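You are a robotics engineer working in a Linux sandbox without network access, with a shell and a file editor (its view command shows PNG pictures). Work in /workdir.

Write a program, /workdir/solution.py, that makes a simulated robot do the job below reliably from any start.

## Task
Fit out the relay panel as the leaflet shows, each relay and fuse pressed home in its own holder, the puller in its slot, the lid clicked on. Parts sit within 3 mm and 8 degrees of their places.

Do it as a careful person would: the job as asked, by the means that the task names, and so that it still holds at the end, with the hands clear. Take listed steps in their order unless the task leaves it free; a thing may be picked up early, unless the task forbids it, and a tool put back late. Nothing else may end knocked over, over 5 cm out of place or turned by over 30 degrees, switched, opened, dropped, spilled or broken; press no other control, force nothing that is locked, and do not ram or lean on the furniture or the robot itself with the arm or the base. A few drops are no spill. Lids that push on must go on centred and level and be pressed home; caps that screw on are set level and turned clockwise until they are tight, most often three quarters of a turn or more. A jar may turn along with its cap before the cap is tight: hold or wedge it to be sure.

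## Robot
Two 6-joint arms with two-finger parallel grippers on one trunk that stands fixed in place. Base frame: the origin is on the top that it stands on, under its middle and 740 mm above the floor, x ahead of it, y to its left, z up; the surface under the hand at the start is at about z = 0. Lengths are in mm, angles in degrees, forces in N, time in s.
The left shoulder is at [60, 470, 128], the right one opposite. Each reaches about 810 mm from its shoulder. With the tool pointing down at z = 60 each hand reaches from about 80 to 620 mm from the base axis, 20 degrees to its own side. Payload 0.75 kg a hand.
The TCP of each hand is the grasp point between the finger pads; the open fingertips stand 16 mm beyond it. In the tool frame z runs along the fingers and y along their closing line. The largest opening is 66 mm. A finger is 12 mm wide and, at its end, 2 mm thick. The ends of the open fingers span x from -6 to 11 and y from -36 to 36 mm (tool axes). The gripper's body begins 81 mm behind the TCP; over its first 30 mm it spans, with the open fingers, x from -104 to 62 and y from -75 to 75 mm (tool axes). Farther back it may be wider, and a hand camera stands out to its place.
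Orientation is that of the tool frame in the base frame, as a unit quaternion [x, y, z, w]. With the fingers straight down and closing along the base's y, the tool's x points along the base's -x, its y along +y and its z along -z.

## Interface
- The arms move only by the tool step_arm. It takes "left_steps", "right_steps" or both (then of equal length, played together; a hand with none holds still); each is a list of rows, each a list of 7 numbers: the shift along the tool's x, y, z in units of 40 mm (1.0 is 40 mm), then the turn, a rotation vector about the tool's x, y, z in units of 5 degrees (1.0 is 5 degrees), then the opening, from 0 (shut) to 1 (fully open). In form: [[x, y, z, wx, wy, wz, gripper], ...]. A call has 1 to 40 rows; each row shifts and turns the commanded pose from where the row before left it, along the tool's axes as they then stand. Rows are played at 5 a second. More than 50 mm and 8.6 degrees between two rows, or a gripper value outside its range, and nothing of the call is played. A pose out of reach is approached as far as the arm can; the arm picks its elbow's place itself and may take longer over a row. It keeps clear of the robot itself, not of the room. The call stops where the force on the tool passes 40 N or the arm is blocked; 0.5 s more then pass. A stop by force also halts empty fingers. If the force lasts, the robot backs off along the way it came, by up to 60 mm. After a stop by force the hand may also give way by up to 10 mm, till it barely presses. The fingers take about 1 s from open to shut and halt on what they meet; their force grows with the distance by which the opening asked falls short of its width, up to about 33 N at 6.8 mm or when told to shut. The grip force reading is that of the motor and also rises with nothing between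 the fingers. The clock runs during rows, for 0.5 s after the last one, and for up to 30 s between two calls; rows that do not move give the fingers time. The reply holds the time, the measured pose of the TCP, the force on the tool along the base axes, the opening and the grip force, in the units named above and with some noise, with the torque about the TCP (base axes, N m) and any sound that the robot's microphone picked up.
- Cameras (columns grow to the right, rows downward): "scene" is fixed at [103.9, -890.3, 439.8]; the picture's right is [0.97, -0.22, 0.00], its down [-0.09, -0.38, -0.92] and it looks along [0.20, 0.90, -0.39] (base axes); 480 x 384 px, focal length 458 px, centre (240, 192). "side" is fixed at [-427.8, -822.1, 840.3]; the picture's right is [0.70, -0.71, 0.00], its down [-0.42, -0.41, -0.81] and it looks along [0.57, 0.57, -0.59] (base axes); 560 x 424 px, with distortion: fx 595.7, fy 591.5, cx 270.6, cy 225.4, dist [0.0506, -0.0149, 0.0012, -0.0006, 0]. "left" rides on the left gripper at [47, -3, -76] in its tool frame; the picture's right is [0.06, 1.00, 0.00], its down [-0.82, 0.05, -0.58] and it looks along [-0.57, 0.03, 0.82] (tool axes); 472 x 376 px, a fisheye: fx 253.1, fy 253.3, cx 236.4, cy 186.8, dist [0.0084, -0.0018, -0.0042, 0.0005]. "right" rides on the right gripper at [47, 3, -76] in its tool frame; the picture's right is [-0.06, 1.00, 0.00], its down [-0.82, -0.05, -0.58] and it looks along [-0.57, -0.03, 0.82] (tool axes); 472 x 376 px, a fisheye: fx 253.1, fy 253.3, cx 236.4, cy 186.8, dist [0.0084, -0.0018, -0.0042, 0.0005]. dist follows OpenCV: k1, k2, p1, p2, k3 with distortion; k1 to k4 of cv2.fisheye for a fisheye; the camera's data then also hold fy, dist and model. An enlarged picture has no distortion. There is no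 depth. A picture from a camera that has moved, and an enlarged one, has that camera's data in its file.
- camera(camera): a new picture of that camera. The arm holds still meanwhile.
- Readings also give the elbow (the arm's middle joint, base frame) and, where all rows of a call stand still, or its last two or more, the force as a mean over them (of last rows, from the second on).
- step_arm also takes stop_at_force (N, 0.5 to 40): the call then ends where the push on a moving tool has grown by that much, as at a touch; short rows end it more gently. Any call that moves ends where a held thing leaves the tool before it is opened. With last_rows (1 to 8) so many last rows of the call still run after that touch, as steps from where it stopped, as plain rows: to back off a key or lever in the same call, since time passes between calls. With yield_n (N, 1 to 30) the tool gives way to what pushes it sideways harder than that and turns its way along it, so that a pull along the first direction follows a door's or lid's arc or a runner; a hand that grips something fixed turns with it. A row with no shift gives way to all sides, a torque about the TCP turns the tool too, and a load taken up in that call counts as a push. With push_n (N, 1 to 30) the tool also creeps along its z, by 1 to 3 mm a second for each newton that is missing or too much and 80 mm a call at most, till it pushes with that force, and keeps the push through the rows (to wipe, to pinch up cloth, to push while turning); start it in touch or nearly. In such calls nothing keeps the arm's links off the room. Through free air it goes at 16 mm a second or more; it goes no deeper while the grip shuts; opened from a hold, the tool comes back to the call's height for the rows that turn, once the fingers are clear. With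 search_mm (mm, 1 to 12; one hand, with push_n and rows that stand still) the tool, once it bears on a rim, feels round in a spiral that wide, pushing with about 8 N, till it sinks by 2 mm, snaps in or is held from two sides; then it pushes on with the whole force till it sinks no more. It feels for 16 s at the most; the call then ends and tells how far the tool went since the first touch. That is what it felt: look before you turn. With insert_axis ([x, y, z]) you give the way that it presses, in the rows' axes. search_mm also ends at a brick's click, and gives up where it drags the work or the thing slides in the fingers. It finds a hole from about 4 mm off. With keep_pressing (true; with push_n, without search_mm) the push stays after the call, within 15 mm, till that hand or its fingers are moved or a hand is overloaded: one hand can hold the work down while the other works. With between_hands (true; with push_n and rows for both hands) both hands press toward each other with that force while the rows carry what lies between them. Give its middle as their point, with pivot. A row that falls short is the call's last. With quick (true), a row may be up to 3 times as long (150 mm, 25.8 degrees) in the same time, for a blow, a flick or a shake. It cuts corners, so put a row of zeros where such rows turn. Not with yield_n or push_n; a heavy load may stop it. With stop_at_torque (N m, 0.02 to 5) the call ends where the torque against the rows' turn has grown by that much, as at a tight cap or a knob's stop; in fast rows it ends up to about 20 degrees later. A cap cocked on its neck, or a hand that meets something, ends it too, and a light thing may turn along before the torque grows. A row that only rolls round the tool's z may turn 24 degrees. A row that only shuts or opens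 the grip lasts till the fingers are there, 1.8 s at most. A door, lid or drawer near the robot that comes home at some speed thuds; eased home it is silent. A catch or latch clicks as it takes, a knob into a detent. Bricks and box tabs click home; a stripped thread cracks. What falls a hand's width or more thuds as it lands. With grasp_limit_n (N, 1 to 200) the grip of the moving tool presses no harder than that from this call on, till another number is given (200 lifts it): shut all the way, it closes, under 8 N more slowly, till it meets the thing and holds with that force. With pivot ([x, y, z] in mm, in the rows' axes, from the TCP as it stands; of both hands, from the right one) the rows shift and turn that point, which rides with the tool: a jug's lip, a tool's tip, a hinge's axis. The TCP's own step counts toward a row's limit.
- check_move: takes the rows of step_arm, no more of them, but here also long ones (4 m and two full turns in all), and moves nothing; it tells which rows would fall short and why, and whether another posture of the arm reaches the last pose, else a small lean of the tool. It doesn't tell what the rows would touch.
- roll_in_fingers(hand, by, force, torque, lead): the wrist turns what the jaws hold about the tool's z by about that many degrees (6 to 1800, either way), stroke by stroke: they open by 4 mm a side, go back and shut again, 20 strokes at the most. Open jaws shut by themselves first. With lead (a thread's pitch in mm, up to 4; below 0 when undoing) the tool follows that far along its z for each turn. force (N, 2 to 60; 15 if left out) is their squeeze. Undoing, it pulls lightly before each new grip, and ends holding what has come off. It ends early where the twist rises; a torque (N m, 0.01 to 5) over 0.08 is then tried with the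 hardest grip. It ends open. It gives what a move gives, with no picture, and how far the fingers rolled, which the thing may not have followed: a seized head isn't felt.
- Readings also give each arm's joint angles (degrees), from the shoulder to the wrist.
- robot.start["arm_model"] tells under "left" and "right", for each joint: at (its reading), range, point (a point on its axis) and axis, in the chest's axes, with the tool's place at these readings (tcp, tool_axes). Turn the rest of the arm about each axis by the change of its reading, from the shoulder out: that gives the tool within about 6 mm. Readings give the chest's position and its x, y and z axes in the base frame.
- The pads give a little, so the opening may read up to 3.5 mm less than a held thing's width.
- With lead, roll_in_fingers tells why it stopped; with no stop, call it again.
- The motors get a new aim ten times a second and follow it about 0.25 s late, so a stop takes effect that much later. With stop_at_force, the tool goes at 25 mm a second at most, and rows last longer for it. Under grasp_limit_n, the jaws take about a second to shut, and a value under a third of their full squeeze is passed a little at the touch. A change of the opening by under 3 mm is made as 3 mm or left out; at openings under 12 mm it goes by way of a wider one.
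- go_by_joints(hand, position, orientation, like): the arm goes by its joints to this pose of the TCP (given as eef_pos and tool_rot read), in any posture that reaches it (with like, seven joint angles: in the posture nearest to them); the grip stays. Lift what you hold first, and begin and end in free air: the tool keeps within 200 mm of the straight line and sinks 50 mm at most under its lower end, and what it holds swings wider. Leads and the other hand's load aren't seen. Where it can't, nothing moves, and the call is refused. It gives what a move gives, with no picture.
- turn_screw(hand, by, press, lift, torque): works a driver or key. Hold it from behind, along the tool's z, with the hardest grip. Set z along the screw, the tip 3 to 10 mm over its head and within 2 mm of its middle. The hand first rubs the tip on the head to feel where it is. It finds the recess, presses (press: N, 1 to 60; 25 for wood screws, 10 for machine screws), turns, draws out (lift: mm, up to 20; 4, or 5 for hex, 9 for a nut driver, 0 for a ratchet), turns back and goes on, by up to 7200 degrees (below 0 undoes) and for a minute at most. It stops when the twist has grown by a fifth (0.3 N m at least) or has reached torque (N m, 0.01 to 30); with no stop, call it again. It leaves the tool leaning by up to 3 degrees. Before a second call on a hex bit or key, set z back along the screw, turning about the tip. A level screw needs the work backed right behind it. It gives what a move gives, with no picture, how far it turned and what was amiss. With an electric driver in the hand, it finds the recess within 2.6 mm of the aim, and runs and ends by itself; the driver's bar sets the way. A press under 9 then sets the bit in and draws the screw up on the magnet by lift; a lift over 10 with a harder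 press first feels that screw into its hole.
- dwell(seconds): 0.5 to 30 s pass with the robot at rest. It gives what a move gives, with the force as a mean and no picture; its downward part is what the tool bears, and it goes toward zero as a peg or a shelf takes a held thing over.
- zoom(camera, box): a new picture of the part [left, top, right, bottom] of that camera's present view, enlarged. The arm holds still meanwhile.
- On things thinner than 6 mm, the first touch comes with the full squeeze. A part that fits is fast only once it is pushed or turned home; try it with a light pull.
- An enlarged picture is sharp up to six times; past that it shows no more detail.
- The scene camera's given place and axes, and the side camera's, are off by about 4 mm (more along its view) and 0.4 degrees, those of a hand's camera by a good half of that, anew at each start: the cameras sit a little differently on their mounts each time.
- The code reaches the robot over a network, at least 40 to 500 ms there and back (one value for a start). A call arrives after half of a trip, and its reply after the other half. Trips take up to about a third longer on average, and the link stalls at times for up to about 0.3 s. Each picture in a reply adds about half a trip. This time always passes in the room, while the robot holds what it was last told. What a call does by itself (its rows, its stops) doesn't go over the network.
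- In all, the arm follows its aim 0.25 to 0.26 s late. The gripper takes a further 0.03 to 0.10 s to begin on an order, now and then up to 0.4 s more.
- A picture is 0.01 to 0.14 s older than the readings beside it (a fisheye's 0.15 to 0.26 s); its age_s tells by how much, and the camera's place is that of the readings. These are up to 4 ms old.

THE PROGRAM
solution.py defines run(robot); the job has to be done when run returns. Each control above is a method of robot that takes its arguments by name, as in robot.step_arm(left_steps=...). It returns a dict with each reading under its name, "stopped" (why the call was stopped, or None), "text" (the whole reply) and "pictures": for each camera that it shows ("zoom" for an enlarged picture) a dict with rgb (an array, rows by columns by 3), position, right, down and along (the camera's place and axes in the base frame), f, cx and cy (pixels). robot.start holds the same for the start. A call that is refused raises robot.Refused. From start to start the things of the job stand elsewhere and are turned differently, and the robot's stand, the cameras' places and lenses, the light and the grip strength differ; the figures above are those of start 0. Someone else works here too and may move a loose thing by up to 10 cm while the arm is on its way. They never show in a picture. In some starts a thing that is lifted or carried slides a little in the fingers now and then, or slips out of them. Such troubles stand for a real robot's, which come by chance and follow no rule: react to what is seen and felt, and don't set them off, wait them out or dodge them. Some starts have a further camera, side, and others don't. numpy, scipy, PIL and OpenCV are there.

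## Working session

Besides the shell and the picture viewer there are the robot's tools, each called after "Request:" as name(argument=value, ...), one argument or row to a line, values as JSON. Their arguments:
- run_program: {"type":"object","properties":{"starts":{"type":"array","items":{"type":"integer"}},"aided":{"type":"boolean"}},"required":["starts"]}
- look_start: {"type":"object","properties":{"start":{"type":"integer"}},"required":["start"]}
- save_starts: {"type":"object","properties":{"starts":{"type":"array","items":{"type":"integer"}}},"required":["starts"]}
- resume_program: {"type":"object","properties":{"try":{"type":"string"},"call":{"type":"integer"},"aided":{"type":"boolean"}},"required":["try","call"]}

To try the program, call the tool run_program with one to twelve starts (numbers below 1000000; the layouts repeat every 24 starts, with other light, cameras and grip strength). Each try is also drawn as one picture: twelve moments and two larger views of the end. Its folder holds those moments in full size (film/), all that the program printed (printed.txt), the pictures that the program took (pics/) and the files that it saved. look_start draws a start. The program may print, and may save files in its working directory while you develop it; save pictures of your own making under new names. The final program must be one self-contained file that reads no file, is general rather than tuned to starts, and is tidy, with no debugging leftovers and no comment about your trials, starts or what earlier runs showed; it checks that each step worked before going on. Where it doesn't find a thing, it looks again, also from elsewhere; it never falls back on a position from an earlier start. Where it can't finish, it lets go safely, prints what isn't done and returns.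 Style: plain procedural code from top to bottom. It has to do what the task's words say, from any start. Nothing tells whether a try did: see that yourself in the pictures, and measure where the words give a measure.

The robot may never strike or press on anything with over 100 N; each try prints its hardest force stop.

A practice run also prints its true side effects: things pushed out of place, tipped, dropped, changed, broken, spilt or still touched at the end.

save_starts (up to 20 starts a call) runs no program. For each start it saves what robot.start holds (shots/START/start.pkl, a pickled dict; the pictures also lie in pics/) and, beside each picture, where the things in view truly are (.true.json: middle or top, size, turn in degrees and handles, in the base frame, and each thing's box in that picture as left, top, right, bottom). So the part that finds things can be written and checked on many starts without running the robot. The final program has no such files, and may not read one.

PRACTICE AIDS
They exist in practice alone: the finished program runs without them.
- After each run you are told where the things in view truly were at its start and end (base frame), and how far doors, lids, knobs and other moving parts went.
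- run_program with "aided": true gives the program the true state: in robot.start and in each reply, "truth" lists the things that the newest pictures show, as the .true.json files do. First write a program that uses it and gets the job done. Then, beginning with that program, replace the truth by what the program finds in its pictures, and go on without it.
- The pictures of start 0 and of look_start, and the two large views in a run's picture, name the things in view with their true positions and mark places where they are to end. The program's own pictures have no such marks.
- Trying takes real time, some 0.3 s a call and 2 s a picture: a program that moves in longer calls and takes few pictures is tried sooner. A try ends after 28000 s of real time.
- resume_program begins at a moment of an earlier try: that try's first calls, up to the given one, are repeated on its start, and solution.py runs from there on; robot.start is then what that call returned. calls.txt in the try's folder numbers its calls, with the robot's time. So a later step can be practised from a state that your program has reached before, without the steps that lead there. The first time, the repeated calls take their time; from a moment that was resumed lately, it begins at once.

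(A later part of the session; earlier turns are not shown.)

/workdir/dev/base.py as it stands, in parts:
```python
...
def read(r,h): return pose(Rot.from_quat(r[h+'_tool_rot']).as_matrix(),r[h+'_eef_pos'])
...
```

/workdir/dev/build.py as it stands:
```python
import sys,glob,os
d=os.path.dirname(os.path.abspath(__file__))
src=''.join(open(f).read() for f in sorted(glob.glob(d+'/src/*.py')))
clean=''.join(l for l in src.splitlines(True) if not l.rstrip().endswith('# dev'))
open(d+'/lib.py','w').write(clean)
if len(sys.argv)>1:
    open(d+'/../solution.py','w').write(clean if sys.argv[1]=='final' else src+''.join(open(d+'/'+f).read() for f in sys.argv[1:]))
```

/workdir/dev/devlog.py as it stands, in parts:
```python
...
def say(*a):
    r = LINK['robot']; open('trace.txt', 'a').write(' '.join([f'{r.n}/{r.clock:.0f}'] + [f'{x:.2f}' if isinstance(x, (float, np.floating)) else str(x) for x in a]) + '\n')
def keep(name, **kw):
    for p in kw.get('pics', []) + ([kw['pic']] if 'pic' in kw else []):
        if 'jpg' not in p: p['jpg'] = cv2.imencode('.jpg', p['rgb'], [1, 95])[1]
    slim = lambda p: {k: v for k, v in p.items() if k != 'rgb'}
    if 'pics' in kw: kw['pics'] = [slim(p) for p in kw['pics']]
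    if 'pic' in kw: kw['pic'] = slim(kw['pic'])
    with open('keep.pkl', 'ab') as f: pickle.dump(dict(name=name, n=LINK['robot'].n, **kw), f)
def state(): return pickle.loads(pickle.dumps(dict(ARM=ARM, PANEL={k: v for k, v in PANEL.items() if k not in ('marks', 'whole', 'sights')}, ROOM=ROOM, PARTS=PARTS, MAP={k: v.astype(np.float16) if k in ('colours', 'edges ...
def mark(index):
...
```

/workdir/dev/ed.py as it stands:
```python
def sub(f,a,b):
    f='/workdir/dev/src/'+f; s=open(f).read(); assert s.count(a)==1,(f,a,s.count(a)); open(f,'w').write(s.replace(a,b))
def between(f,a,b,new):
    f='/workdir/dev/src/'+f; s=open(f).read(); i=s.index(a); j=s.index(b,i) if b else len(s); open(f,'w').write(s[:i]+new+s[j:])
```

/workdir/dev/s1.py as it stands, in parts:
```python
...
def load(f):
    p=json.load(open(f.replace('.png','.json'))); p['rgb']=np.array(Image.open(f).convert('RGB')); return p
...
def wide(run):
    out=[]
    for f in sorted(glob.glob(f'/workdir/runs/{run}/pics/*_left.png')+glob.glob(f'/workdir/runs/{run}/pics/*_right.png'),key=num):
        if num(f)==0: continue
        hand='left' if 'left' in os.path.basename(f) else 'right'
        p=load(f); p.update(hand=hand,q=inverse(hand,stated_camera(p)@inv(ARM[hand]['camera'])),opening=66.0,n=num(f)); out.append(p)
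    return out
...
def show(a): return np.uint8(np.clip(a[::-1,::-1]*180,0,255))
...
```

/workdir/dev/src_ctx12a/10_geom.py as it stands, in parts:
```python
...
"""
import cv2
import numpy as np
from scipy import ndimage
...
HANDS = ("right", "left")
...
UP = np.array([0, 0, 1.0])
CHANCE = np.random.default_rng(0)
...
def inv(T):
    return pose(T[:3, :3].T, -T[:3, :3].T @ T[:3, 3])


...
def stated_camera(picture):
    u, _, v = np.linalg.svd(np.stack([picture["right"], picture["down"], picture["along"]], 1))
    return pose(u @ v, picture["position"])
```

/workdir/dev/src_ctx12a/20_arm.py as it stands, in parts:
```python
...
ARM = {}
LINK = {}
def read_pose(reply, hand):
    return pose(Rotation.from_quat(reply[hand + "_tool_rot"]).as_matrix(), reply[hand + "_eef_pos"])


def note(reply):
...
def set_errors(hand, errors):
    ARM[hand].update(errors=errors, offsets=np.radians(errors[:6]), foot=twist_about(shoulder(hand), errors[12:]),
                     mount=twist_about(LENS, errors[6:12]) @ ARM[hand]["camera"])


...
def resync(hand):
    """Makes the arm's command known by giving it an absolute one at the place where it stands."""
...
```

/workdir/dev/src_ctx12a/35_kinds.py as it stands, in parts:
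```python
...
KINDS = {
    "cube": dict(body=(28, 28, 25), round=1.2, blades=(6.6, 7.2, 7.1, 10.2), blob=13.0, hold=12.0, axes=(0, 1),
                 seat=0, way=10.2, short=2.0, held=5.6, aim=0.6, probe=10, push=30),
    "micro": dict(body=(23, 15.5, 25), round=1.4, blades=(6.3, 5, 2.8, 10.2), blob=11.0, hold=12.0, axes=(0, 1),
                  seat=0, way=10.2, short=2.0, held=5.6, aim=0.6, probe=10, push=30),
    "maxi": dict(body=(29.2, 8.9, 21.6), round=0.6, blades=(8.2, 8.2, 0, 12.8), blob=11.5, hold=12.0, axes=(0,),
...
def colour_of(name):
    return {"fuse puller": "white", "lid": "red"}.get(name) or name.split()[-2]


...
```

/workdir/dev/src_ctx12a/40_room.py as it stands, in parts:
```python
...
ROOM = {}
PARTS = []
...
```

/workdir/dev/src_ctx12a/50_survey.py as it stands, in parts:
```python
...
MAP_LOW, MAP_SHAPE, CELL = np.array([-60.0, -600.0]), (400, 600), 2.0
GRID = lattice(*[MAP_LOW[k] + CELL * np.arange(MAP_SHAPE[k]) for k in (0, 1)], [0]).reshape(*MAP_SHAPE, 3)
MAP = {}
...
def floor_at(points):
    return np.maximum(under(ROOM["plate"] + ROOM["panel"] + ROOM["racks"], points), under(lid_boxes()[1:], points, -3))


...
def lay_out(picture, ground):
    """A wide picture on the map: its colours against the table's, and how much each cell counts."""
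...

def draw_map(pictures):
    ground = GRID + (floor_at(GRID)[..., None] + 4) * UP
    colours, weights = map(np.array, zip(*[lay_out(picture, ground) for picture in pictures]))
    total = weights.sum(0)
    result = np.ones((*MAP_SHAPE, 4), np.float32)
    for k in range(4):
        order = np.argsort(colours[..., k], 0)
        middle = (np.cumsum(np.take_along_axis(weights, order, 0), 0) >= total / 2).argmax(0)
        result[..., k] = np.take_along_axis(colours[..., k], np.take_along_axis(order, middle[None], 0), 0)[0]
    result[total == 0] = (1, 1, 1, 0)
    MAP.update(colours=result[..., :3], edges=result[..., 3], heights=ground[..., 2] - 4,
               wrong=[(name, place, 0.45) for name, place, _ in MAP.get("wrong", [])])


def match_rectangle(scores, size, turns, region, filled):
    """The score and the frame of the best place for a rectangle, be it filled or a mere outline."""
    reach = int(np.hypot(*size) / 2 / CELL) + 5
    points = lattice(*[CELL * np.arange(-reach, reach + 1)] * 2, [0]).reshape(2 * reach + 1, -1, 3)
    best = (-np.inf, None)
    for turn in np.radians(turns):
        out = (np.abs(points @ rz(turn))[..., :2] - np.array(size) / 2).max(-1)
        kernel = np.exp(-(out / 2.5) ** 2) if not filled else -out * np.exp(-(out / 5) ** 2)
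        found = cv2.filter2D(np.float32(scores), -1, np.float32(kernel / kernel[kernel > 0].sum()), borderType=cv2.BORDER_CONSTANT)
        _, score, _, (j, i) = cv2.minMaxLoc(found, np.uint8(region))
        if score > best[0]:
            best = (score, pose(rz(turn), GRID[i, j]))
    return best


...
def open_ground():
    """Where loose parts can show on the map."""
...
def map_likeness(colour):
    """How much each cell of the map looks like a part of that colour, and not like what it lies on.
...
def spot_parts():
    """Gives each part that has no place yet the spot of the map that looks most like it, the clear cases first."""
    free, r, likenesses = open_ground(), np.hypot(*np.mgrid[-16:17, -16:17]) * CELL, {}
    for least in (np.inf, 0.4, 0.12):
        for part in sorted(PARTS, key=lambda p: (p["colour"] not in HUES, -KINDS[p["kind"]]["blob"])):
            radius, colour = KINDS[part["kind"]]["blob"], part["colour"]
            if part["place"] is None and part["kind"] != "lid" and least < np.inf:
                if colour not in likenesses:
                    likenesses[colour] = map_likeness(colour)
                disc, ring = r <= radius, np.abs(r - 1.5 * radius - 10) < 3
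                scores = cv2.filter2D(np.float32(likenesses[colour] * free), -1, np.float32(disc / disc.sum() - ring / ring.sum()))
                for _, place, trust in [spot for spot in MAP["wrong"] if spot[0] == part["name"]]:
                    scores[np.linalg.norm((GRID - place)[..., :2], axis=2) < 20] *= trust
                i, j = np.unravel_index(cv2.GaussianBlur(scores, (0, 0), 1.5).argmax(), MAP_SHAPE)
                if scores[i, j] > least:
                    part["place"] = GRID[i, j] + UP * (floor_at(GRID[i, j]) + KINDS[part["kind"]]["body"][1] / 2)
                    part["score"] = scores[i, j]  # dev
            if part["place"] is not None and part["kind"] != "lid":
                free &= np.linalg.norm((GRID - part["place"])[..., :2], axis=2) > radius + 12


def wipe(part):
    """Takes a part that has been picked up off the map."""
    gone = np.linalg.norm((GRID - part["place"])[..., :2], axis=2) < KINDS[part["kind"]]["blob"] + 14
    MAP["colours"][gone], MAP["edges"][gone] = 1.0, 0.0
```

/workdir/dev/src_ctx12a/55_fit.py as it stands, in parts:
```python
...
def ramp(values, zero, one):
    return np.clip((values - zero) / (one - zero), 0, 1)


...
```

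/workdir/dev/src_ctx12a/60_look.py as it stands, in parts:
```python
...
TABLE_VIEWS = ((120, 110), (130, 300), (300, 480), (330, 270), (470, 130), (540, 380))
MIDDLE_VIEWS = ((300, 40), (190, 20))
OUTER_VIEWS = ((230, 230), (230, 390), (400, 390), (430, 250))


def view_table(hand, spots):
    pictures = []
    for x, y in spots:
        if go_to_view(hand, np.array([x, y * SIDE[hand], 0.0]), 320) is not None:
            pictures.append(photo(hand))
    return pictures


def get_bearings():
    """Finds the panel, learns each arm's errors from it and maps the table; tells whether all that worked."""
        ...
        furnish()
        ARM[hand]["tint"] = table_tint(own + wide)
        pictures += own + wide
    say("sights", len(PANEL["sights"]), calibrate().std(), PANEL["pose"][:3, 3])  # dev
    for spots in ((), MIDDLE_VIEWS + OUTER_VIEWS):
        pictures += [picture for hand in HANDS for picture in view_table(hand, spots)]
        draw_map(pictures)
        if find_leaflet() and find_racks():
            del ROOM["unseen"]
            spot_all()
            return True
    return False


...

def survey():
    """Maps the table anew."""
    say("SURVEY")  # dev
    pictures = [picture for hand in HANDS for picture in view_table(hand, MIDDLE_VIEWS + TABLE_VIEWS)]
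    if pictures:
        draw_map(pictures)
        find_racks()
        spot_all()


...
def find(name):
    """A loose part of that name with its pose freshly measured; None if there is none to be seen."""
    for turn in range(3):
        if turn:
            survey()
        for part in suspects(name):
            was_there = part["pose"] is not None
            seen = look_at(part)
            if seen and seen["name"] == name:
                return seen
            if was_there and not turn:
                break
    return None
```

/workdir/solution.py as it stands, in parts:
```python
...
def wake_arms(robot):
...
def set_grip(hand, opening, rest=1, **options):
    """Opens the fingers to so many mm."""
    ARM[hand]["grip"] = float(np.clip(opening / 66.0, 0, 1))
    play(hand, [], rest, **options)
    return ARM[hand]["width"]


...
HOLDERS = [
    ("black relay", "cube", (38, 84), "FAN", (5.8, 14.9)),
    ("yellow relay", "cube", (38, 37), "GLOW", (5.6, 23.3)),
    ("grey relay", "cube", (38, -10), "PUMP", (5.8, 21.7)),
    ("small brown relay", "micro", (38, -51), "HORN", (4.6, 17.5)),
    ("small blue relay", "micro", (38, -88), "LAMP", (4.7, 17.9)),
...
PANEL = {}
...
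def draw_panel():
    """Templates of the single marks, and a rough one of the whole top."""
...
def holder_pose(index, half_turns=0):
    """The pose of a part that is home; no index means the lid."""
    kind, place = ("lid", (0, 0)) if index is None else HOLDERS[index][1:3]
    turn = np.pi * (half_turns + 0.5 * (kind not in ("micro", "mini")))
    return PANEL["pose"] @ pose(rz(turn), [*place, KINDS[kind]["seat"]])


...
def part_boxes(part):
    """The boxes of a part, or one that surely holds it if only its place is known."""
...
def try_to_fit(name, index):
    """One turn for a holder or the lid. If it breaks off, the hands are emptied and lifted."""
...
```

```bash
cd /workdir/dev; python3 - <<'E'
from ed import *
between('50_survey.py','def draw_map(pictures):','def match_rectangle','''def median_of(pictures, ground):
    """The colours and the edges that most pictures agree on."""
    colours, weights = map(np.array, zip(*[lay_out(picture, ground) for picture in pictures]))
    total = weights.sum(0)
    result = np.ones((*MAP_SHAPE, 4), np.float32)
    for k in range(4):
        order = np.argsort(colours[..., k], 0)
        middle = (np.cumsum(np.take_along_axis(weights, order, 0), 0) >= total / 2).argmax(0)
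        result[..., k] = np.take_along_axis(colours[..., k], np.take_along_axis(order, middle[None], 0), 0)[0]
    result[total == 0] = (1, 1, 1, 0)
    return result


def draw_map(pictures, earlier=()):
    """Maps colours and edges, and marks what is new against earlier pictures."""
    ground = GRID + (floor_at(GRID)[..., None] + 4) * UP
    now, near = median_of(pictures, ground), np.ones((5, 5), np.uint8)
    before = median_of(earlier, ground) if earlier else now
    change = np.maximum(now - cv2.dilate(before, near), cv2.erode(before, near) - now).max(2)
    MAP.update(colours=now[..., :3], edges=now[..., 3], heights=ground[..., 2] - 4,
               new=cv2.morphologyEx(ramp(change, 0.12, 0.3), cv2.MORPH_OPEN, near[:3, :3]),
               wrong=[(name, place, 0.45) for name, place, _ in MAP.get("wrong", [])])


''')
sub('50_survey.py','''                disc, ring = r <= radius, np.abs(r - 1.5 * radius - 10) < 3
                scores = cv2.filter2D(np.float32(likenesses[colour] * free),''','''                alike = likenesses[colour]
                if part.get("taken"):
                    alike = 0.5 * alike + (0.5 * alike + 0.35) * MAP["new"]
                disc, ring = r <= radius, np.abs(r - 1.5 * radius - 10) < 3
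                scores = cv2.filter2D(np.float32(alike * free),''')
sub('50_survey.py','''the clear cases first."""''','''the clear cases first.
    One that has been in the hand is rather sought where something new has turned up."""''')
sub('50_survey.py','''MAP["colours"][gone], MAP["edges"][gone] = 1.0, 0.0''','''MAP["colours"][gone], MAP["edges"][gone], MAP["new"][gone] = 1.0, 0.0, 0.0''')
sub('60_look.py','def view_table(hand, spots):','def view_table(hand, spots, slant=0.0):')
sub('60_look.py','0.0]), 320) is not None','0.0]), 320, slant=slant) is not None')
sub('60_look.py','''            del ROOM["unseen"]
''','''            del ROOM["unseen"]
            MAP["first"] = pictures
''')
sub('60_look.py','''def survey():
    """Maps the table anew."""''','''def survey(slant=0.0):
    """Maps the table anew. From a slant, glare falls elsewhere."""''')
sub('60_look.py','''MIDDLE_VIEWS + TABLE_VIEWS)]
    if pictures:
        draw_map(pictures)''','''MIDDLE_VIEWS + TABLE_VIEWS, slant)]
    if pictures:
        draw_map(pictures, MAP["first"])''')
sub('60_look.py','''        if turn:
            survey()''','''        if turn:
            survey(CHANCE.uniform(18, 28) * (turn - 1))''')
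E
sed -i "s/for k, v in MAP.items()})))/for k, v in MAP.items() if k not in ('first', 'new')})))/" devlog.py; python3 build.py
cat > s4.py <<'E'
from s1 import *
import re
from multiprocessing import Pool
def kept(folder):
    with open(folder + '/keep.pkl', 'rb') as f:
        while True:
            try: yield pickle.load(f)
            except EOFError: return
def tops(alike,radius,free,n=6):
    r=np.hypot(*np.mgrid[-16:17,-16:17])*CELL; disc,ring=r<=radius,np.abs(r-1.5*radius-10)<3
    s=cv2.filter2D(np.float32(alike*free),-1,np.float32(disc/disc.sum()-ring/ring.sum())); out=[]
    for _ in range(n):
        i,j=np.unravel_index(cv2.GaussianBlur(s,(0,0),1.5).argmax(),MAP_SHAPE); out.append((GRID[i,j,:2],float(s[i,j])))
        s[np.linalg.norm((GRID-GRID[i,j])[...,:2],axis=2)<20]=0
    return out
def case(arg):
    run,k,n,name,truth=arg
    ks=[x for x in kept('/workdir/runs/'+run) if x['name']=='map' and x['n']>n][0]['st']
    for key,v in ks.items():
        if key=='PARTS': PARTS[:]=v
        else: globals()[key].update(v)
    pics=wide(run); groups=[[pics[0]]]
    for a,b in zip(pics,pics[1:]):
        if b['n']-a['n']>6: groups.append([])
        groups[-1].append(b)
    draw_map(groups[k],groups[0])
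    part=[p for p in PARTS if p['name']==name and p.get('taken')][0]
    free=open_ground()
    for p in PARTS:
        if p is not part and p['place'] is not None and p['kind']!='lid' and (truth is None or np.linalg.norm(p['place'][:2]-truth)>15): free&=np.linalg.norm((GRID-p['place'])[...,:2],axis=2)>KINDS[p['kind']]['blob']+12
    al=map_likeness(part['colour']); out=f'{run} {name} {truth} g{len(groups[k])}'
    for a in (al,0.5*al+(0.5*al+0.35)*MAP['new']):
        t=tops(a,KINDS[part['kind']]['blob'],free,4)
        out+=' | '+' '.join(('*' if truth is not None and np.linalg.norm(p-truth)<15 else '')+f'{s:.2f}' for p,s in t)
    return out,np.hstack([show(MAP['colours']),show(np.dstack([MAP['new']*open_ground()*1.4]*3))])
if __name__=='__main__':
    cases=[]
    for f in sorted(glob.glob('/workdir/runs/0[34]*_start*/trace.txt')):
        run=f.split('/')[-2]
        if int(run[:3])<36: continue
        L=open(f).read().split('\n'); k=0
        for i,l in enumerate(L):
            if 'SURVEY' in l: k+=1
            if 'LOST' in l and 'lid' not in l:
                name=l.split('LOST ')[1]; truth=None
                for m in L[i+1:]:
                    if ' see ' in m and colour_of(name) in m and float(m.split()[4])>0.85: truth=np.array([float(x) for x in re.findall(r'-?\d+\.\d*',m.split('[')[1])][:2]); break
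                cases.append((run,k+1,int(l.split('/')[0]),name,truth))
    with Pool(6) as p: res=p.map(case,cases,1)
    for o,_ in res: print(o)
    t=[cv2.resize(im,None,fx=.5,fy=.5,interpolation=cv2.INTER_AREA) for _,im in res]
    while len(t)%3: t.append(t[0]*0)
    cv2.imwrite('/tmp/a.png',np.vstack([np.hstack(t[i:i+3]) for i in range(0,len(t),3)])[...,::-1])
E
nproc; time python3 s4.py
```

```text
2multiprocessing.pool.RemoteTraceback: 
"""
Traceback (most recent call last):
  File "/workdir/dev/s4.py", line 27, in case
    part=[p for p in PARTS if p['name']==name and p.get('taken')][0]
         ~~~~~~~~~~~~~~~~~~~~~~~~~~~~~~~~~~~~~~~~~~~~~~~~~~~~~~~~^^^
IndexError: list index out of range
"""

The above exception was the direct cause of the following exception:

Traceback (most recent call last):
  File "/workdir/dev/s4.py", line 49, in <module>
    with Pool(6) as p: res=p.map(case,cases,1)
                           ~~~~~^^^^^^^^^^^^^^
IndexError: list index out of range

real	1m5.784s
user	2m1.448s
sys	0m6.426s
```

```bash
cd /workdir/dev; sed -i "s/part=\[p for p in PARTS if p\['name'\]==name and p.get('taken')\]\[0\]/part=max([p for p in PARTS if p['name']==name],key=lambda p:p.get('taken',False))/; s/Pool(6)/Pool(2)/" s4.py; time python3 s4.py
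```

```text
036_start33 small green fuse [313.6 528.3] g16 | *0.97 0.25 0.24 0.23 | *1.28 0.54 0.46 0.50
037_start21 small blue fuse [390.5 251.3] g16 | *0.95 0.24 0.20 0.22 | *1.27 0.52 0.48 0.47
037_start22 small purple fuse [490.8 243.4] g16 | *0.97 0.23 0.21 0.20 | *0.78 0.50 0.35 0.35
037_start23 small yellow fuse [ 392.9 -211.8] g16 | *0.95 0.38 0.32 0.25 | *1.28 0.53 0.43 0.35
037_start28 small red fuse [334.6 282.6] g16 | *0.92 0.26 0.23 0.23 | 0.49 *0.46 0.47 0.35
037_start34 large blue fuse [ 125.7 -203.8] g16 | *0.92 0.20 0.19 0.19 | *1.21 0.39 0.35 0.35
037_start34 small yellow fuse [411.7 277.9] g16 | *0.93 0.41 0.28 0.31 | *1.26 0.62 0.53 0.35
039_start26 small purple fuse [463.4   6.9] g16 | *0.92 0.22 0.21 0.21 | *1.30 0.50 0.35 0.35
039_start31 small orange fuse [325.3 200.6] g16 | *0.88 0.38 0.20 0.20 | *1.23 0.35 0.31 0.26
039_start31 small blue fuse [418.3  49.9] g16 | *0.97 0.19 0.19 0.16 | *1.28 0.35 0.35 0.34
039_start58 black relay [ 568.  -491.6] g16 | *0.94 0.18 0.20 0.12 | *1.13 0.39 *0.46 0.31
039_start65 small green fuse [ 512.2 -432.8] g16 | *0.98 0.23 0.23 0.20 | *1.25 0.35 0.35 0.35
040_start38 small purple fuse [455.6 129.8] g16 | *0.95 0.22 0.22 0.22 | *1.26 0.50 0.43 0.35
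040_start43 small yellow fuse [340.9 479.1] g16 | *0.92 0.28 0.28 0.24 | *1.27 0.35 0.35 0.35
040_start54 small red fuse [245.  234.2] g16 | *0.94 0.25 0.26 0.23 | *1.26 0.52 0.52 0.45
040_start80 small green fuse [ 94.4 160. ] g16 | *0.50 0.23 0.22 0.21 | *0.79 0.35 0.35 0.35
real	1m7.321s
user	2m4.961s
sys	0m4.802s
```

View /tmp/a.png

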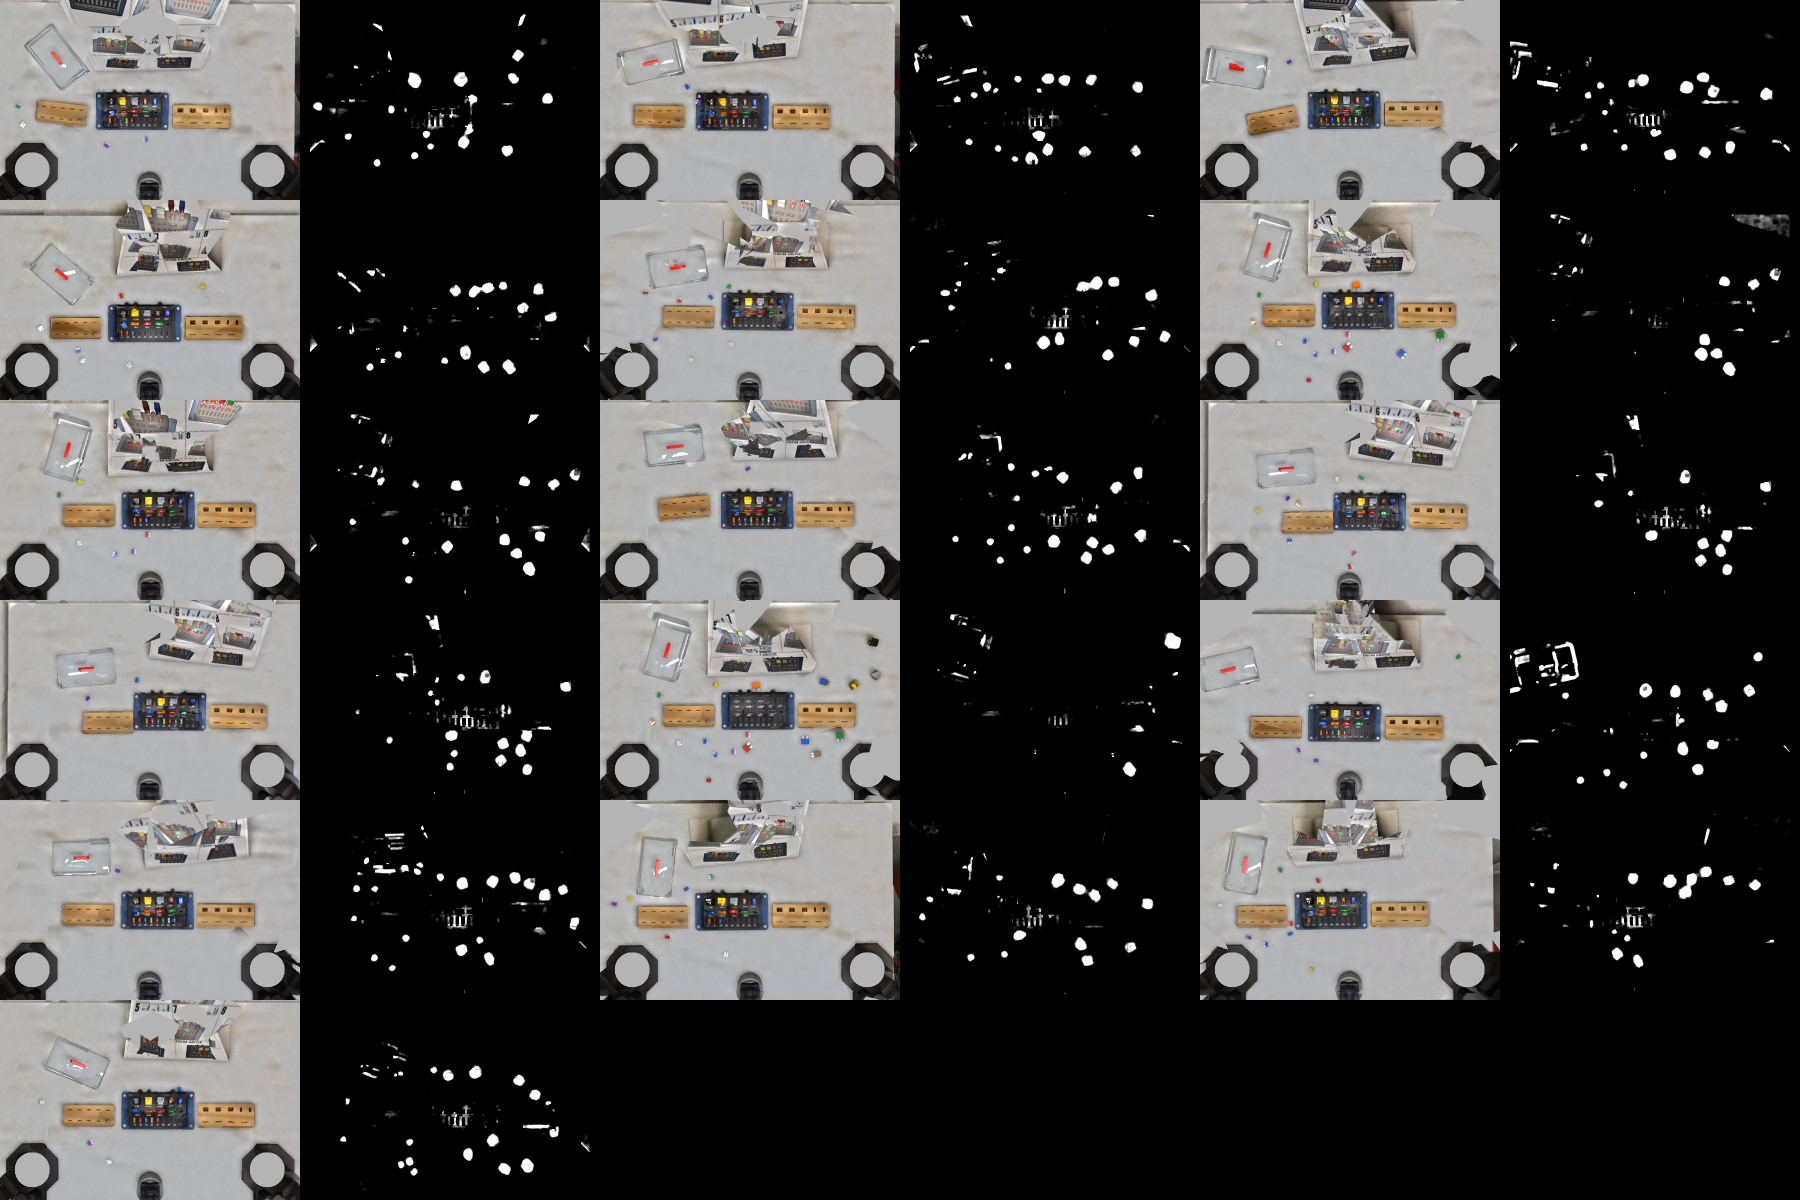

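```bash
cd /workdir/dev; rm -r src; cp -r src_ctx12a src; python3 - <<'E'
from ed import *
sub('60_look.py','def view_table(hand, spots):','def view_table(hand, spots, slant=0.0):')
sub('60_look.py','0.0]), 320) is not None','0.0]), 320, slant=slant) is not None')
sub('60_look.py','''    """Maps the table anew."""
''','''    """Maps the table anew, each time from another slant, so that glare falls elsewhere."""
    MAP["slant"] = {0: 24, 24: 12}.get(MAP.get("slant"), 0)
''')
sub('60_look.py','''MIDDLE_VIEWS + TABLE_VIEWS)]
    if pictures:''','''MIDDLE_VIEWS + TABLE_VIEWS, MAP["slant"])]
    if pictures:''')
E
cat > r105.py <<'E'

def main(robot):
    wake_arms(robot); draw_panel()
    PARTS[:] = [dict(name=name, kind=kind, colour=colour_of(name), place=None, pose=None) for name, kind, *_ in HOLDERS[12:] + [("lid", "lid")]]
    for index in range(12): PANEL["filled"][index] = True
    set_grip("left", 66)
    print(get_bearings())
    for index in range(12): ROOM["seated"] += part_boxes(dict(kind=HOLDERS[index][1], pose=holder_pose(index)))[:1]
    PARTS[0]["taken"] = True
    survey()
    try_to_fit(HOLDERS[12][0], 12)
    print(PANEL["filled"].keys())
E
python3 build.py devlog.py r105.py; grep -n "def run\|globals().get" ../solution.py
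```

```text
2173:def run(robot):
2240:def run(robot):
2242:    try: globals().get('main', real_run)(p)
```

Request:
resume_program(
  try="041_start105",
  call=1152,
)

```text
start 105: the program ran to its end; ended at 1598 s after 0 calls; force stops 0; side effects: none; picture: runs/043_start105/film.png
truly, at the start (base frame, mm): fuse puller middle [253.0, 278.0, 22.0], turned -96.0 degrees; black relay middle [412.0, 139.0, 14.0], turned -109.0 degrees; yellow relay middle [136.0, -229.0, 14.0], turned -164.0 degrees; grey relay middle [415.0, -42.0, 14.0], turned -138.0 degrees; small brown relay middle [429.0, -249.0, 8.0], turned -57.0 degrees; small blue relay middle [343.0, -80.0, 13.0], turned -28.0 degrees; large blue fuse middle [517.0, -268.0, 4.0], turned 51.0 degrees; large orange fuse middle [166.0, -56.0, 4.0], turned 67.0 degrees; large red fuse middle [225.0, -72.0, 13.0], turned -155.0 degrees; large green fuse middle [351.0, -388.0, 4.0], turned -86.0 degrees; small orange fuse middle [190.0, 407.0, 3.0], turned -7.0 degrees; small red fuse middle [115.0, 141.0, 3.0], turned -66.0 degrees; small blue fuse middle [182.0, 17.0, 3.0], turned -1.0 degrees; small yellow fuse middle [152.0, 76.0, 3.0], turned -60.0 degrees; small red fuse middle [197.0, 95.0, 3.0], turned 60.0 degrees; small green fuse middle [85.0, 293.0, 3.0], turned 4.0 degrees
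truly, at the end (base frame, mm): fuse puller middle [253.0, 278.0, 22.0], turned -96.0 degrees; black relay middle [333.0, 154.0, 42.0], turned 90.0 degrees; yellow relay middle [333.0, 107.0, 42.0], turned -90.0 degrees; grey relay middle [333.0, 60.0, 42.0], turned -90.0 degrees; small brown relay middle [333.0, 19.0, 42.0], turned 180.0 degrees; small blue relay middle [333.0, -18.0, 42.0], turned -180.0 degrees; large blue fuse middle [291.0, 152.0, 38.0], turned -90.0 degrees; large orange fuse middle [291.0, 106.0, 39.0], turned -90.0 degrees; large red fuse middle [291.0, 60.0, 39.0], turned 90.0 degrees; large green fuse middle [291.0, 14.0, 39.0], turned -90.0 degrees; small orange fuse middle [256.0, 162.0, 37.0], turned 0.0 degrees; small red fuse middle [255.0, 139.0, 37.0], turned 0.0 degrees; small blue fuse middle [256.0, 116.0, 37.0], turned 0.0 degrees; small yellow fuse middle [429.0, 380.0, 39.0], turned -68.0 degrees; small red fuse middle [197.0, 95.0, 3.0], turned 60.0 degrees; small green fuse middle [85.0, 293.0, 3.0], turned 4.0 degrees
    lens = robot.start["pictures"][hand]
           ~~~~~~~~~~~~~~~~~~~~~~~^^^^^^
KeyError: 'right'

calls 0 clock 0 real 0 cpu 0
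```

```bash
cd /workdir/dev; python3 - <<'E'
s=open('r105.py').read()
s=s.replace('''    wake_arms(robot); draw_panel()
''','''    first = pickle.load(open('/workdir/shots/105/start.pkl', 'rb'))
    LINK.update(robot=robot, heard=[])
    for hand in HANDS:
        lens = first["pictures"][hand]
        ARM[hand] = dict(bias=np.zeros(6), grip=1.0, lens=lens, camera=inv(read_pose(first, hand)) @ stated_camera(lens)); set_errors(hand, np.zeros(18))
    note(robot.start)
    for hand in HANDS: resync(hand)
    draw_panel()
''')
open('r105.py','w').write(s)
E
python3 build.py devlog.py r105.py
```

```text
(no output)
```

Request:
resume_program(
  try="041_start105",
  call=1152,
)

```text
start 105: the program ran to its end; ended at 1877 s after 148 calls; force stops 0; side effects: none; picture: runs/044_start105/film.png
truly, at the start (base frame, mm): fuse puller middle [253.0, 278.0, 22.0], turned -96.0 degrees; black relay middle [412.0, 139.0, 14.0], turned -109.0 degrees; yellow relay middle [136.0, -229.0, 14.0], turned -164.0 degrees; grey relay middle [415.0, -42.0, 14.0], turned -138.0 degrees; small brown relay middle [429.0, -249.0, 8.0], turned -57.0 degrees; small blue relay middle [343.0, -80.0, 13.0], turned -28.0 degrees; large blue fuse middle [517.0, -268.0, 4.0], turned 51.0 degrees; large orange fuse middle [166.0, -56.0, 4.0], turned 67.0 degrees; large red fuse middle [225.0, -72.0, 13.0], turned -155.0 degrees; large green fuse middle [351.0, -388.0, 4.0], turned -86.0 degrees; small orange fuse middle [190.0, 407.0, 3.0], turned -7.0 degrees; small red fuse middle [115.0, 141.0, 3.0], turned -66.0 degrees; small blue fuse middle [182.0, 17.0, 3.0], turned -1.0 degrees; small yellow fuse middle [152.0, 76.0, 3.0], turned -60.0 degrees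; small red fuse middle [197.0, 95.0, 3.0], turned 60.0 degrees; small green fuse middle [85.0, 293.0, 3.0], turned 4.0 degrees
truly, at the end (base frame, mm): fuse puller middle [253.0, 278.0, 22.0], turned -96.0 degrees; black relay middle [333.0, 154.0, 42.0], turned 90.0 degrees; yellow relay middle [333.0, 107.0, 42.0], turned -90.0 degrees; grey relay middle [333.0, 60.0, 42.0], turned -90.0 degrees; small brown relay middle [333.0, 19.0, 42.0], turned 180.0 degrees; small blue relay middle [333.0, -18.0, 42.0], turned -180.0 degrees; large blue fuse middle [291.0, 152.0, 38.0], turned -90.0 degrees; large orange fuse middle [291.0, 106.0, 39.0], turned -90.0 degrees; large red fuse middle [291.0, 60.0, 39.0], turned 90.0 degrees; large green fuse middle [291.0, 14.0, 39.0], turned -90.0 degrees; small orange fuse middle [256.0, 162.0, 37.0], turned 0.0 degrees; small red fuse middle [255.0, 139.0, 37.0], turned 0.0 degrees; small blue fuse middle [256.0, 116.0, 37.0], turned 0.0 degrees; small yellow fuse middle [255.0, 93.0, 37.0], turned 0.0 degrees; small red fuse middle [197.0, 95.0, 3.0], turned 60.0 degrees; small green fuse middle [85.0, 293.0, 3.0], turned 4.0 degrees
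True
dict_keys([0, 1, 2, 3, 4, 5, 6, 7, 8, 9, 10, 11, 12])
calls 148 clock 1876 real 259 cpu 35
```

```bash
cd /workdir/dev; cut -c1-200 ../runs/044_start105/trace.txt; python3 - <<'E'
import pickle,cv2,numpy as np
def kept(folder):
    with open(folder + '/keep.pkl', 'rb') as f:
        while True:
            try: yield pickle.load(f)
            except EOFError: return
m=[k['map'][::-1,::-1,::-1] for k in kept('../runs/044_start105') if k['name']=='map']
print(len(m)); cv2.imwrite('/tmp/a.png',np.hstack(m))
E
```

```text
66/1736 sights 19 0.67 [295.8  69.1  34. ]
66/1736 SURVEY
100/1808 ===== 12 small yellow fuse
104/1819 see mini yellow 1.13 0.26 [428.4 376.5  39.4]
104/1819 direct left 2.11 52
106/1826 there 0.95 [0.1 0.4 0.4]
123/1840 take left True [-0.4  0.9  0.9] 29.10
124/1841 width 18.00 19.10
130/1856 inspect True 1.03 [-0.2 -0.7 -3.8 -1.4  0.   0. ] [0.7 0.1 0.1]
135/1861 hover 4 [ 0.4 -0.1  8.8] [ 0.1 -0.3  0.3]
143/1867 SOUND heard: snap
143/1867 work [0.3, -0.4, -0.9, 4.0] [0.9, -0.4, 0.6, 4.7] [0.8, -0.4, 1.7, 6.8] [0.9, -0.2, 2.9, 10.9] [0.8, -0.2, 3.3, 11.0] [-0.3, 0.8, 6.9, 12.0]
2
```

View /tmp/a.png

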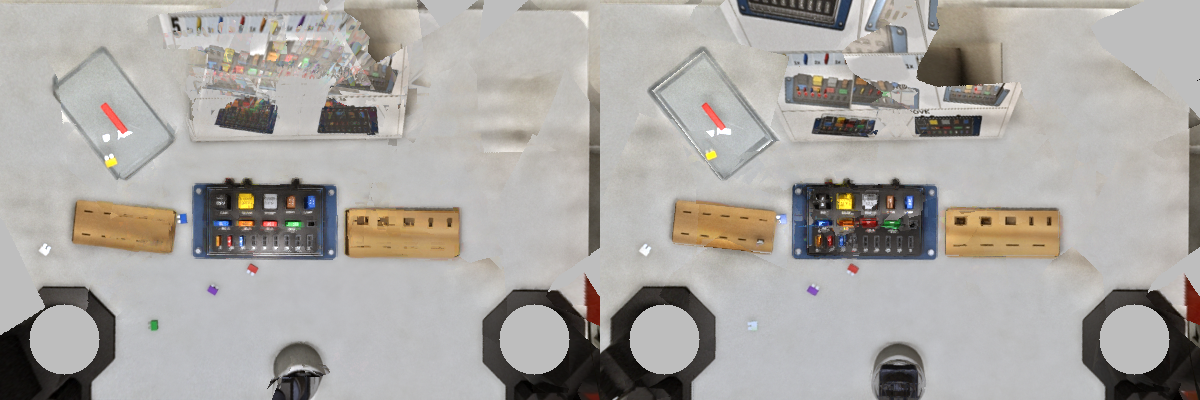

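```bash
cd /workdir/dev; python3 - <<'E'
s=open('r105.py').read()
s=s.replace('''    survey()
    try_to_fit(HOLDERS[12][0], 12)
''','''    MAP["slant"] = 0
    for _ in range(3):
        survey(); say(MAP["slant"], [(p["name"][6:], None if p["place"] is None else p["place"].round(), round(float(p.get("score", 0)), 2)) for p in PARTS])
''')
open('r105b.py','w').write(s)
E
python3 build.py devlog.py r105b.py
```

```text
(no output)
```

Request:
resume_program(
  try="041_start105",
  call=1152,
)

```text
start 105: the program ran to its end; ended at 1915 s after 168 calls; force stops 0; side effects: none; picture: runs/045_start105/film.png
truly, at the start (base frame, mm): fuse puller middle [253.0, 278.0, 22.0], turned -96.0 degrees; black relay middle [412.0, 139.0, 14.0], turned -109.0 degrees; yellow relay middle [136.0, -229.0, 14.0], turned -164.0 degrees; grey relay middle [415.0, -42.0, 14.0], turned -138.0 degrees; small brown relay middle [429.0, -249.0, 8.0], turned -57.0 degrees; small blue relay middle [343.0, -80.0, 13.0], turned -28.0 degrees; large blue fuse middle [517.0, -268.0, 4.0], turned 51.0 degrees; large orange fuse middle [166.0, -56.0, 4.0], turned 67.0 degrees; large red fuse middle [225.0, -72.0, 13.0], turned -155.0 degrees; large green fuse middle [351.0, -388.0, 4.0], turned -86.0 degrees; small orange fuse middle [190.0, 407.0, 3.0], turned -7.0 degrees; small red fuse middle [115.0, 141.0, 3.0], turned -66.0 degrees; small blue fuse middle [182.0, 17.0, 3.0], turned -1.0 degrees; small yellow fuse middle [152.0, 76.0, 3.0], turned -60.0 degrees; small red fuse middle [197.0, 95.0, 3.0], turned 60.0 degrees; small green fuse middle [85.0, 293.0, 3.0], turned 4.0 degrees
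truly, at the end (base frame, mm): fuse puller middle [253.0, 278.0, 22.0], turned -96.0 degrees; black relay middle [333.0, 154.0, 42.0], turned 90.0 degrees; yellow relay middle [333.0, 107.0, 42.0], turned -90.0 degrees; grey relay middle [333.0, 60.0, 42.0], turned -90.0 degrees; small brown relay middle [333.0, 19.0, 42.0], turned 180.0 degrees; small blue relay middle [333.0, -18.0, 42.0], turned -180.0 degrees; large blue fuse middle [291.0, 152.0, 38.0], turned -90.0 degrees; large orange fuse middle [291.0, 106.0, 39.0], turned -90.0 degrees; large red fuse middle [291.0, 60.0, 39.0], turned 90.0 degrees; large green fuse middle [291.0, 14.0, 39.0], turned -90.0 degrees; small orange fuse middle [256.0, 162.0, 37.0], turned 0.0 degrees; small red fuse middle [255.0, 139.0, 37.0], turned 0.0 degrees; small blue fuse middle [256.0, 116.0, 37.0], turned 0.0 degrees; small yellow fuse middle [429.0, 380.0, 39.0], turned -68.0 degrees; small red fuse middle [197.0, 95.0, 3.0], turned 60.0 degrees; small green fuse middle [85.0, 293.0, 3.0], turned 4.0 degrees
True
dict_keys([0, 1, 2, 3, 4, 5, 6, 7, 8, 9, 10, 11])
calls 168 clock 1915 real 282 cpu 45
```

```bash
cd /workdir/dev; sed 's/array//g' ../runs/045_start105/trace.txt | cut -c1-600; python3 - <<'E'
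import pickle,cv2,numpy as np
def kept(folder):
    with open(folder + '/keep.pkl', 'rb') as f:
        while True:
            try: yield pickle.load(f)
            except EOFError: return
m=[k['map'][::-1,::-1,::-1] for k in kept('../runs/045_start105') if k['name']=='map']
print(len(m)); cv2.imwrite('/tmp/a.png',np.vstack([np.hstack(m[:2]),np.hstack(m[2:])]))
E
```

```text
66/1735 sights 19 0.83 [295.5  69.2  34. ]
66/1735 SURVEY
100/1794 24 [('yellow fuse', ([426., 376.,  38.]), 0.7), ('red fuse', ([202.,  94.,   2.]), 0.96), ('green fuse', ([ 88., 290.,   2.]), 0.95), ('white fuse', ([238., 510.,   2.]), 0.96), ('blue fuse', ([302., 232.,   2.]), 0.92), ('purple fuse', ([158., 174.,   2.]), 0.97), ('uller', ([254., 277.,  22.]), 0.0), ('', ([508., 372.,  48.]), 0.0)]
100/1794 SURVEY
134/1850 12 [('yellow fuse', ([626., 300.,   2.]), 0.88), ('red fuse', ([202.,  92.,   2.]), 0.96), ('green fuse', ([ 88., 290.,   2.]), 0.97), ('white fuse', ([236., 510.,   2.]), 0.98), ('blue fuse', ([300., 232.,   2.]), 0.95), ('purple fuse', ([158., 174.,   2.]), 0.97), ('uller', ([254., 277.,  22.]), 0.0), ('', ([508., 374.,  48.]), 0.0)]
134/1850 SURVEY
168/1915 0 [('yellow fuse', ([ 326., -108.,    2.]), 0.42), ('red fuse', ([200.,  92.,   2.]), 0.96), ('green fuse', ([ 86., 290.,   2.]), 0.94), ('white fuse', ([240., 508.,   2.]), 0.94), ('blue fuse', ([300., 232.,   2.]), 0.94), ('purple fuse', ([158., 174.,   2.]), 0.98), ('uller', ([254., 277.,  22.]), 0.0), ('', ([508., 374.,  48.]), 0.0)]
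4
```

View /tmp/a.png

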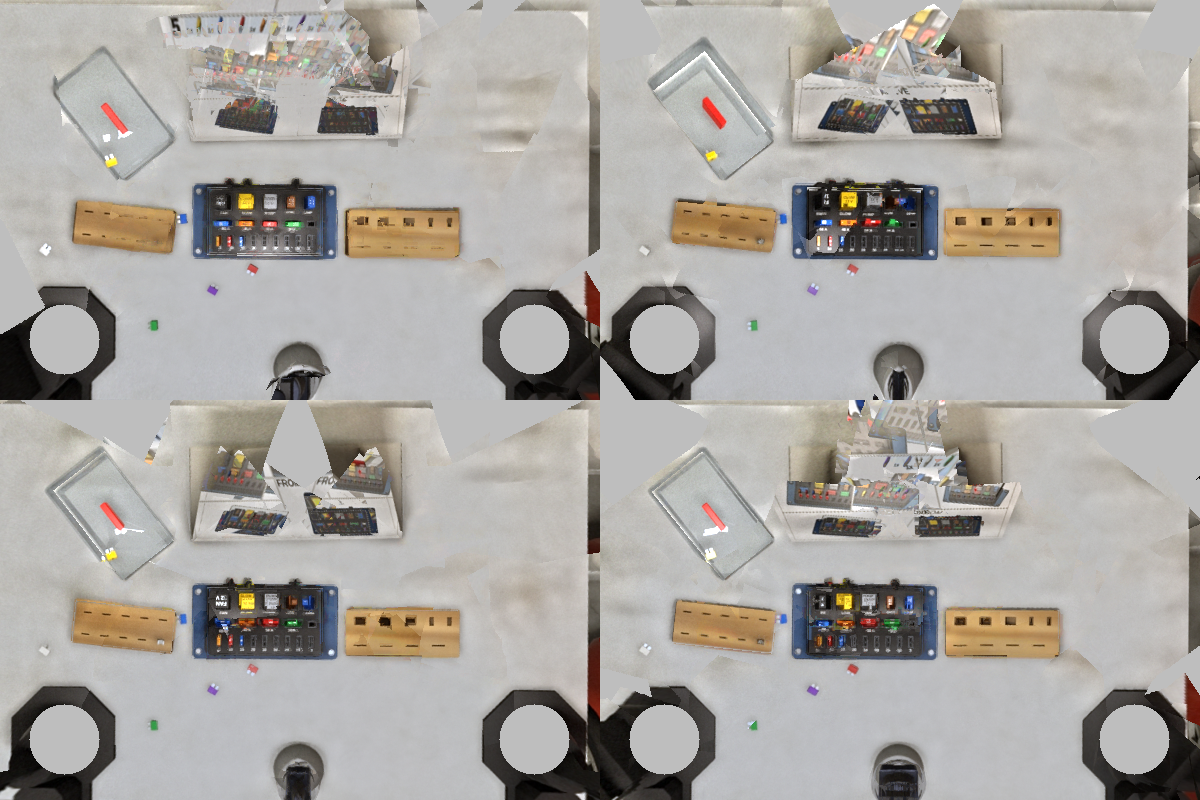

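```bash
cd /workdir/dev; python3 - <<'E'
from ed import *
sub('60_look.py','''    MAP["slant"] = {0: 24, 24: 12}.get(MAP.get("slant"), 0)
''','''    slant = next(SURVEY_SLANTS)
''')
sub('60_look.py','MAP["slant"])]','slant)]')
sub('60_look.py','''OUTER_VIEWS = ((230, 230), (230, 390), (400, 390), (430, 250))
''','''OUTER_VIEWS = ((230, 230), (230, 390), (400, 390), (430, 250))
SURVEY_SLANTS = cycle((0, 24, 12))
''')
sub('10_geom.py','import cv2\n','from itertools import cycle\n\nimport cv2\n')
E
python3 build.py final; diff final_a.py ../solution.py; cp ../solution.py final_b.py; cp -r src src_ctx12b; (time python3 fk.py 1) 2>&1 | tail -8
```

```text
6a7,8
> from itertools import cycle
> 
1332a1335
> SURVEY_SLANTS = cycle((0, 24, 12))
1335c1338
< def view_table(hand, spots):
---
> def view_table(hand, spots, slant=0.0):
1338c1341
<         if go_to_view(hand, np.array([x, y * SIDE[hand], 0.0]), 320) is not None:
---
>         if go_to_view(hand, np.array([x, y * SIDE[hand], 0.0]), 320, slant=slant) is not None:
1394,1395c1397,1399
<     """Maps the table anew."""
<     pictures = [picture for hand in HANDS for picture in view_table(hand, MIDDLE_VIEWS + TABLE_VIEWS)]
---
>     """Maps the table anew, each time from another slant, so that glare falls elsewhere."""
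>     slant = next(SURVEY_SLANTS)
>     pictures = [picture for hand in HANDS for picture in view_table(hand, MIDDLE_VIEWS + TABLE_VIEWS, slant)]
The panel is fitted out and closed.

real	1m31.832s
user	1m30.681s
sys	0m0.685s
```

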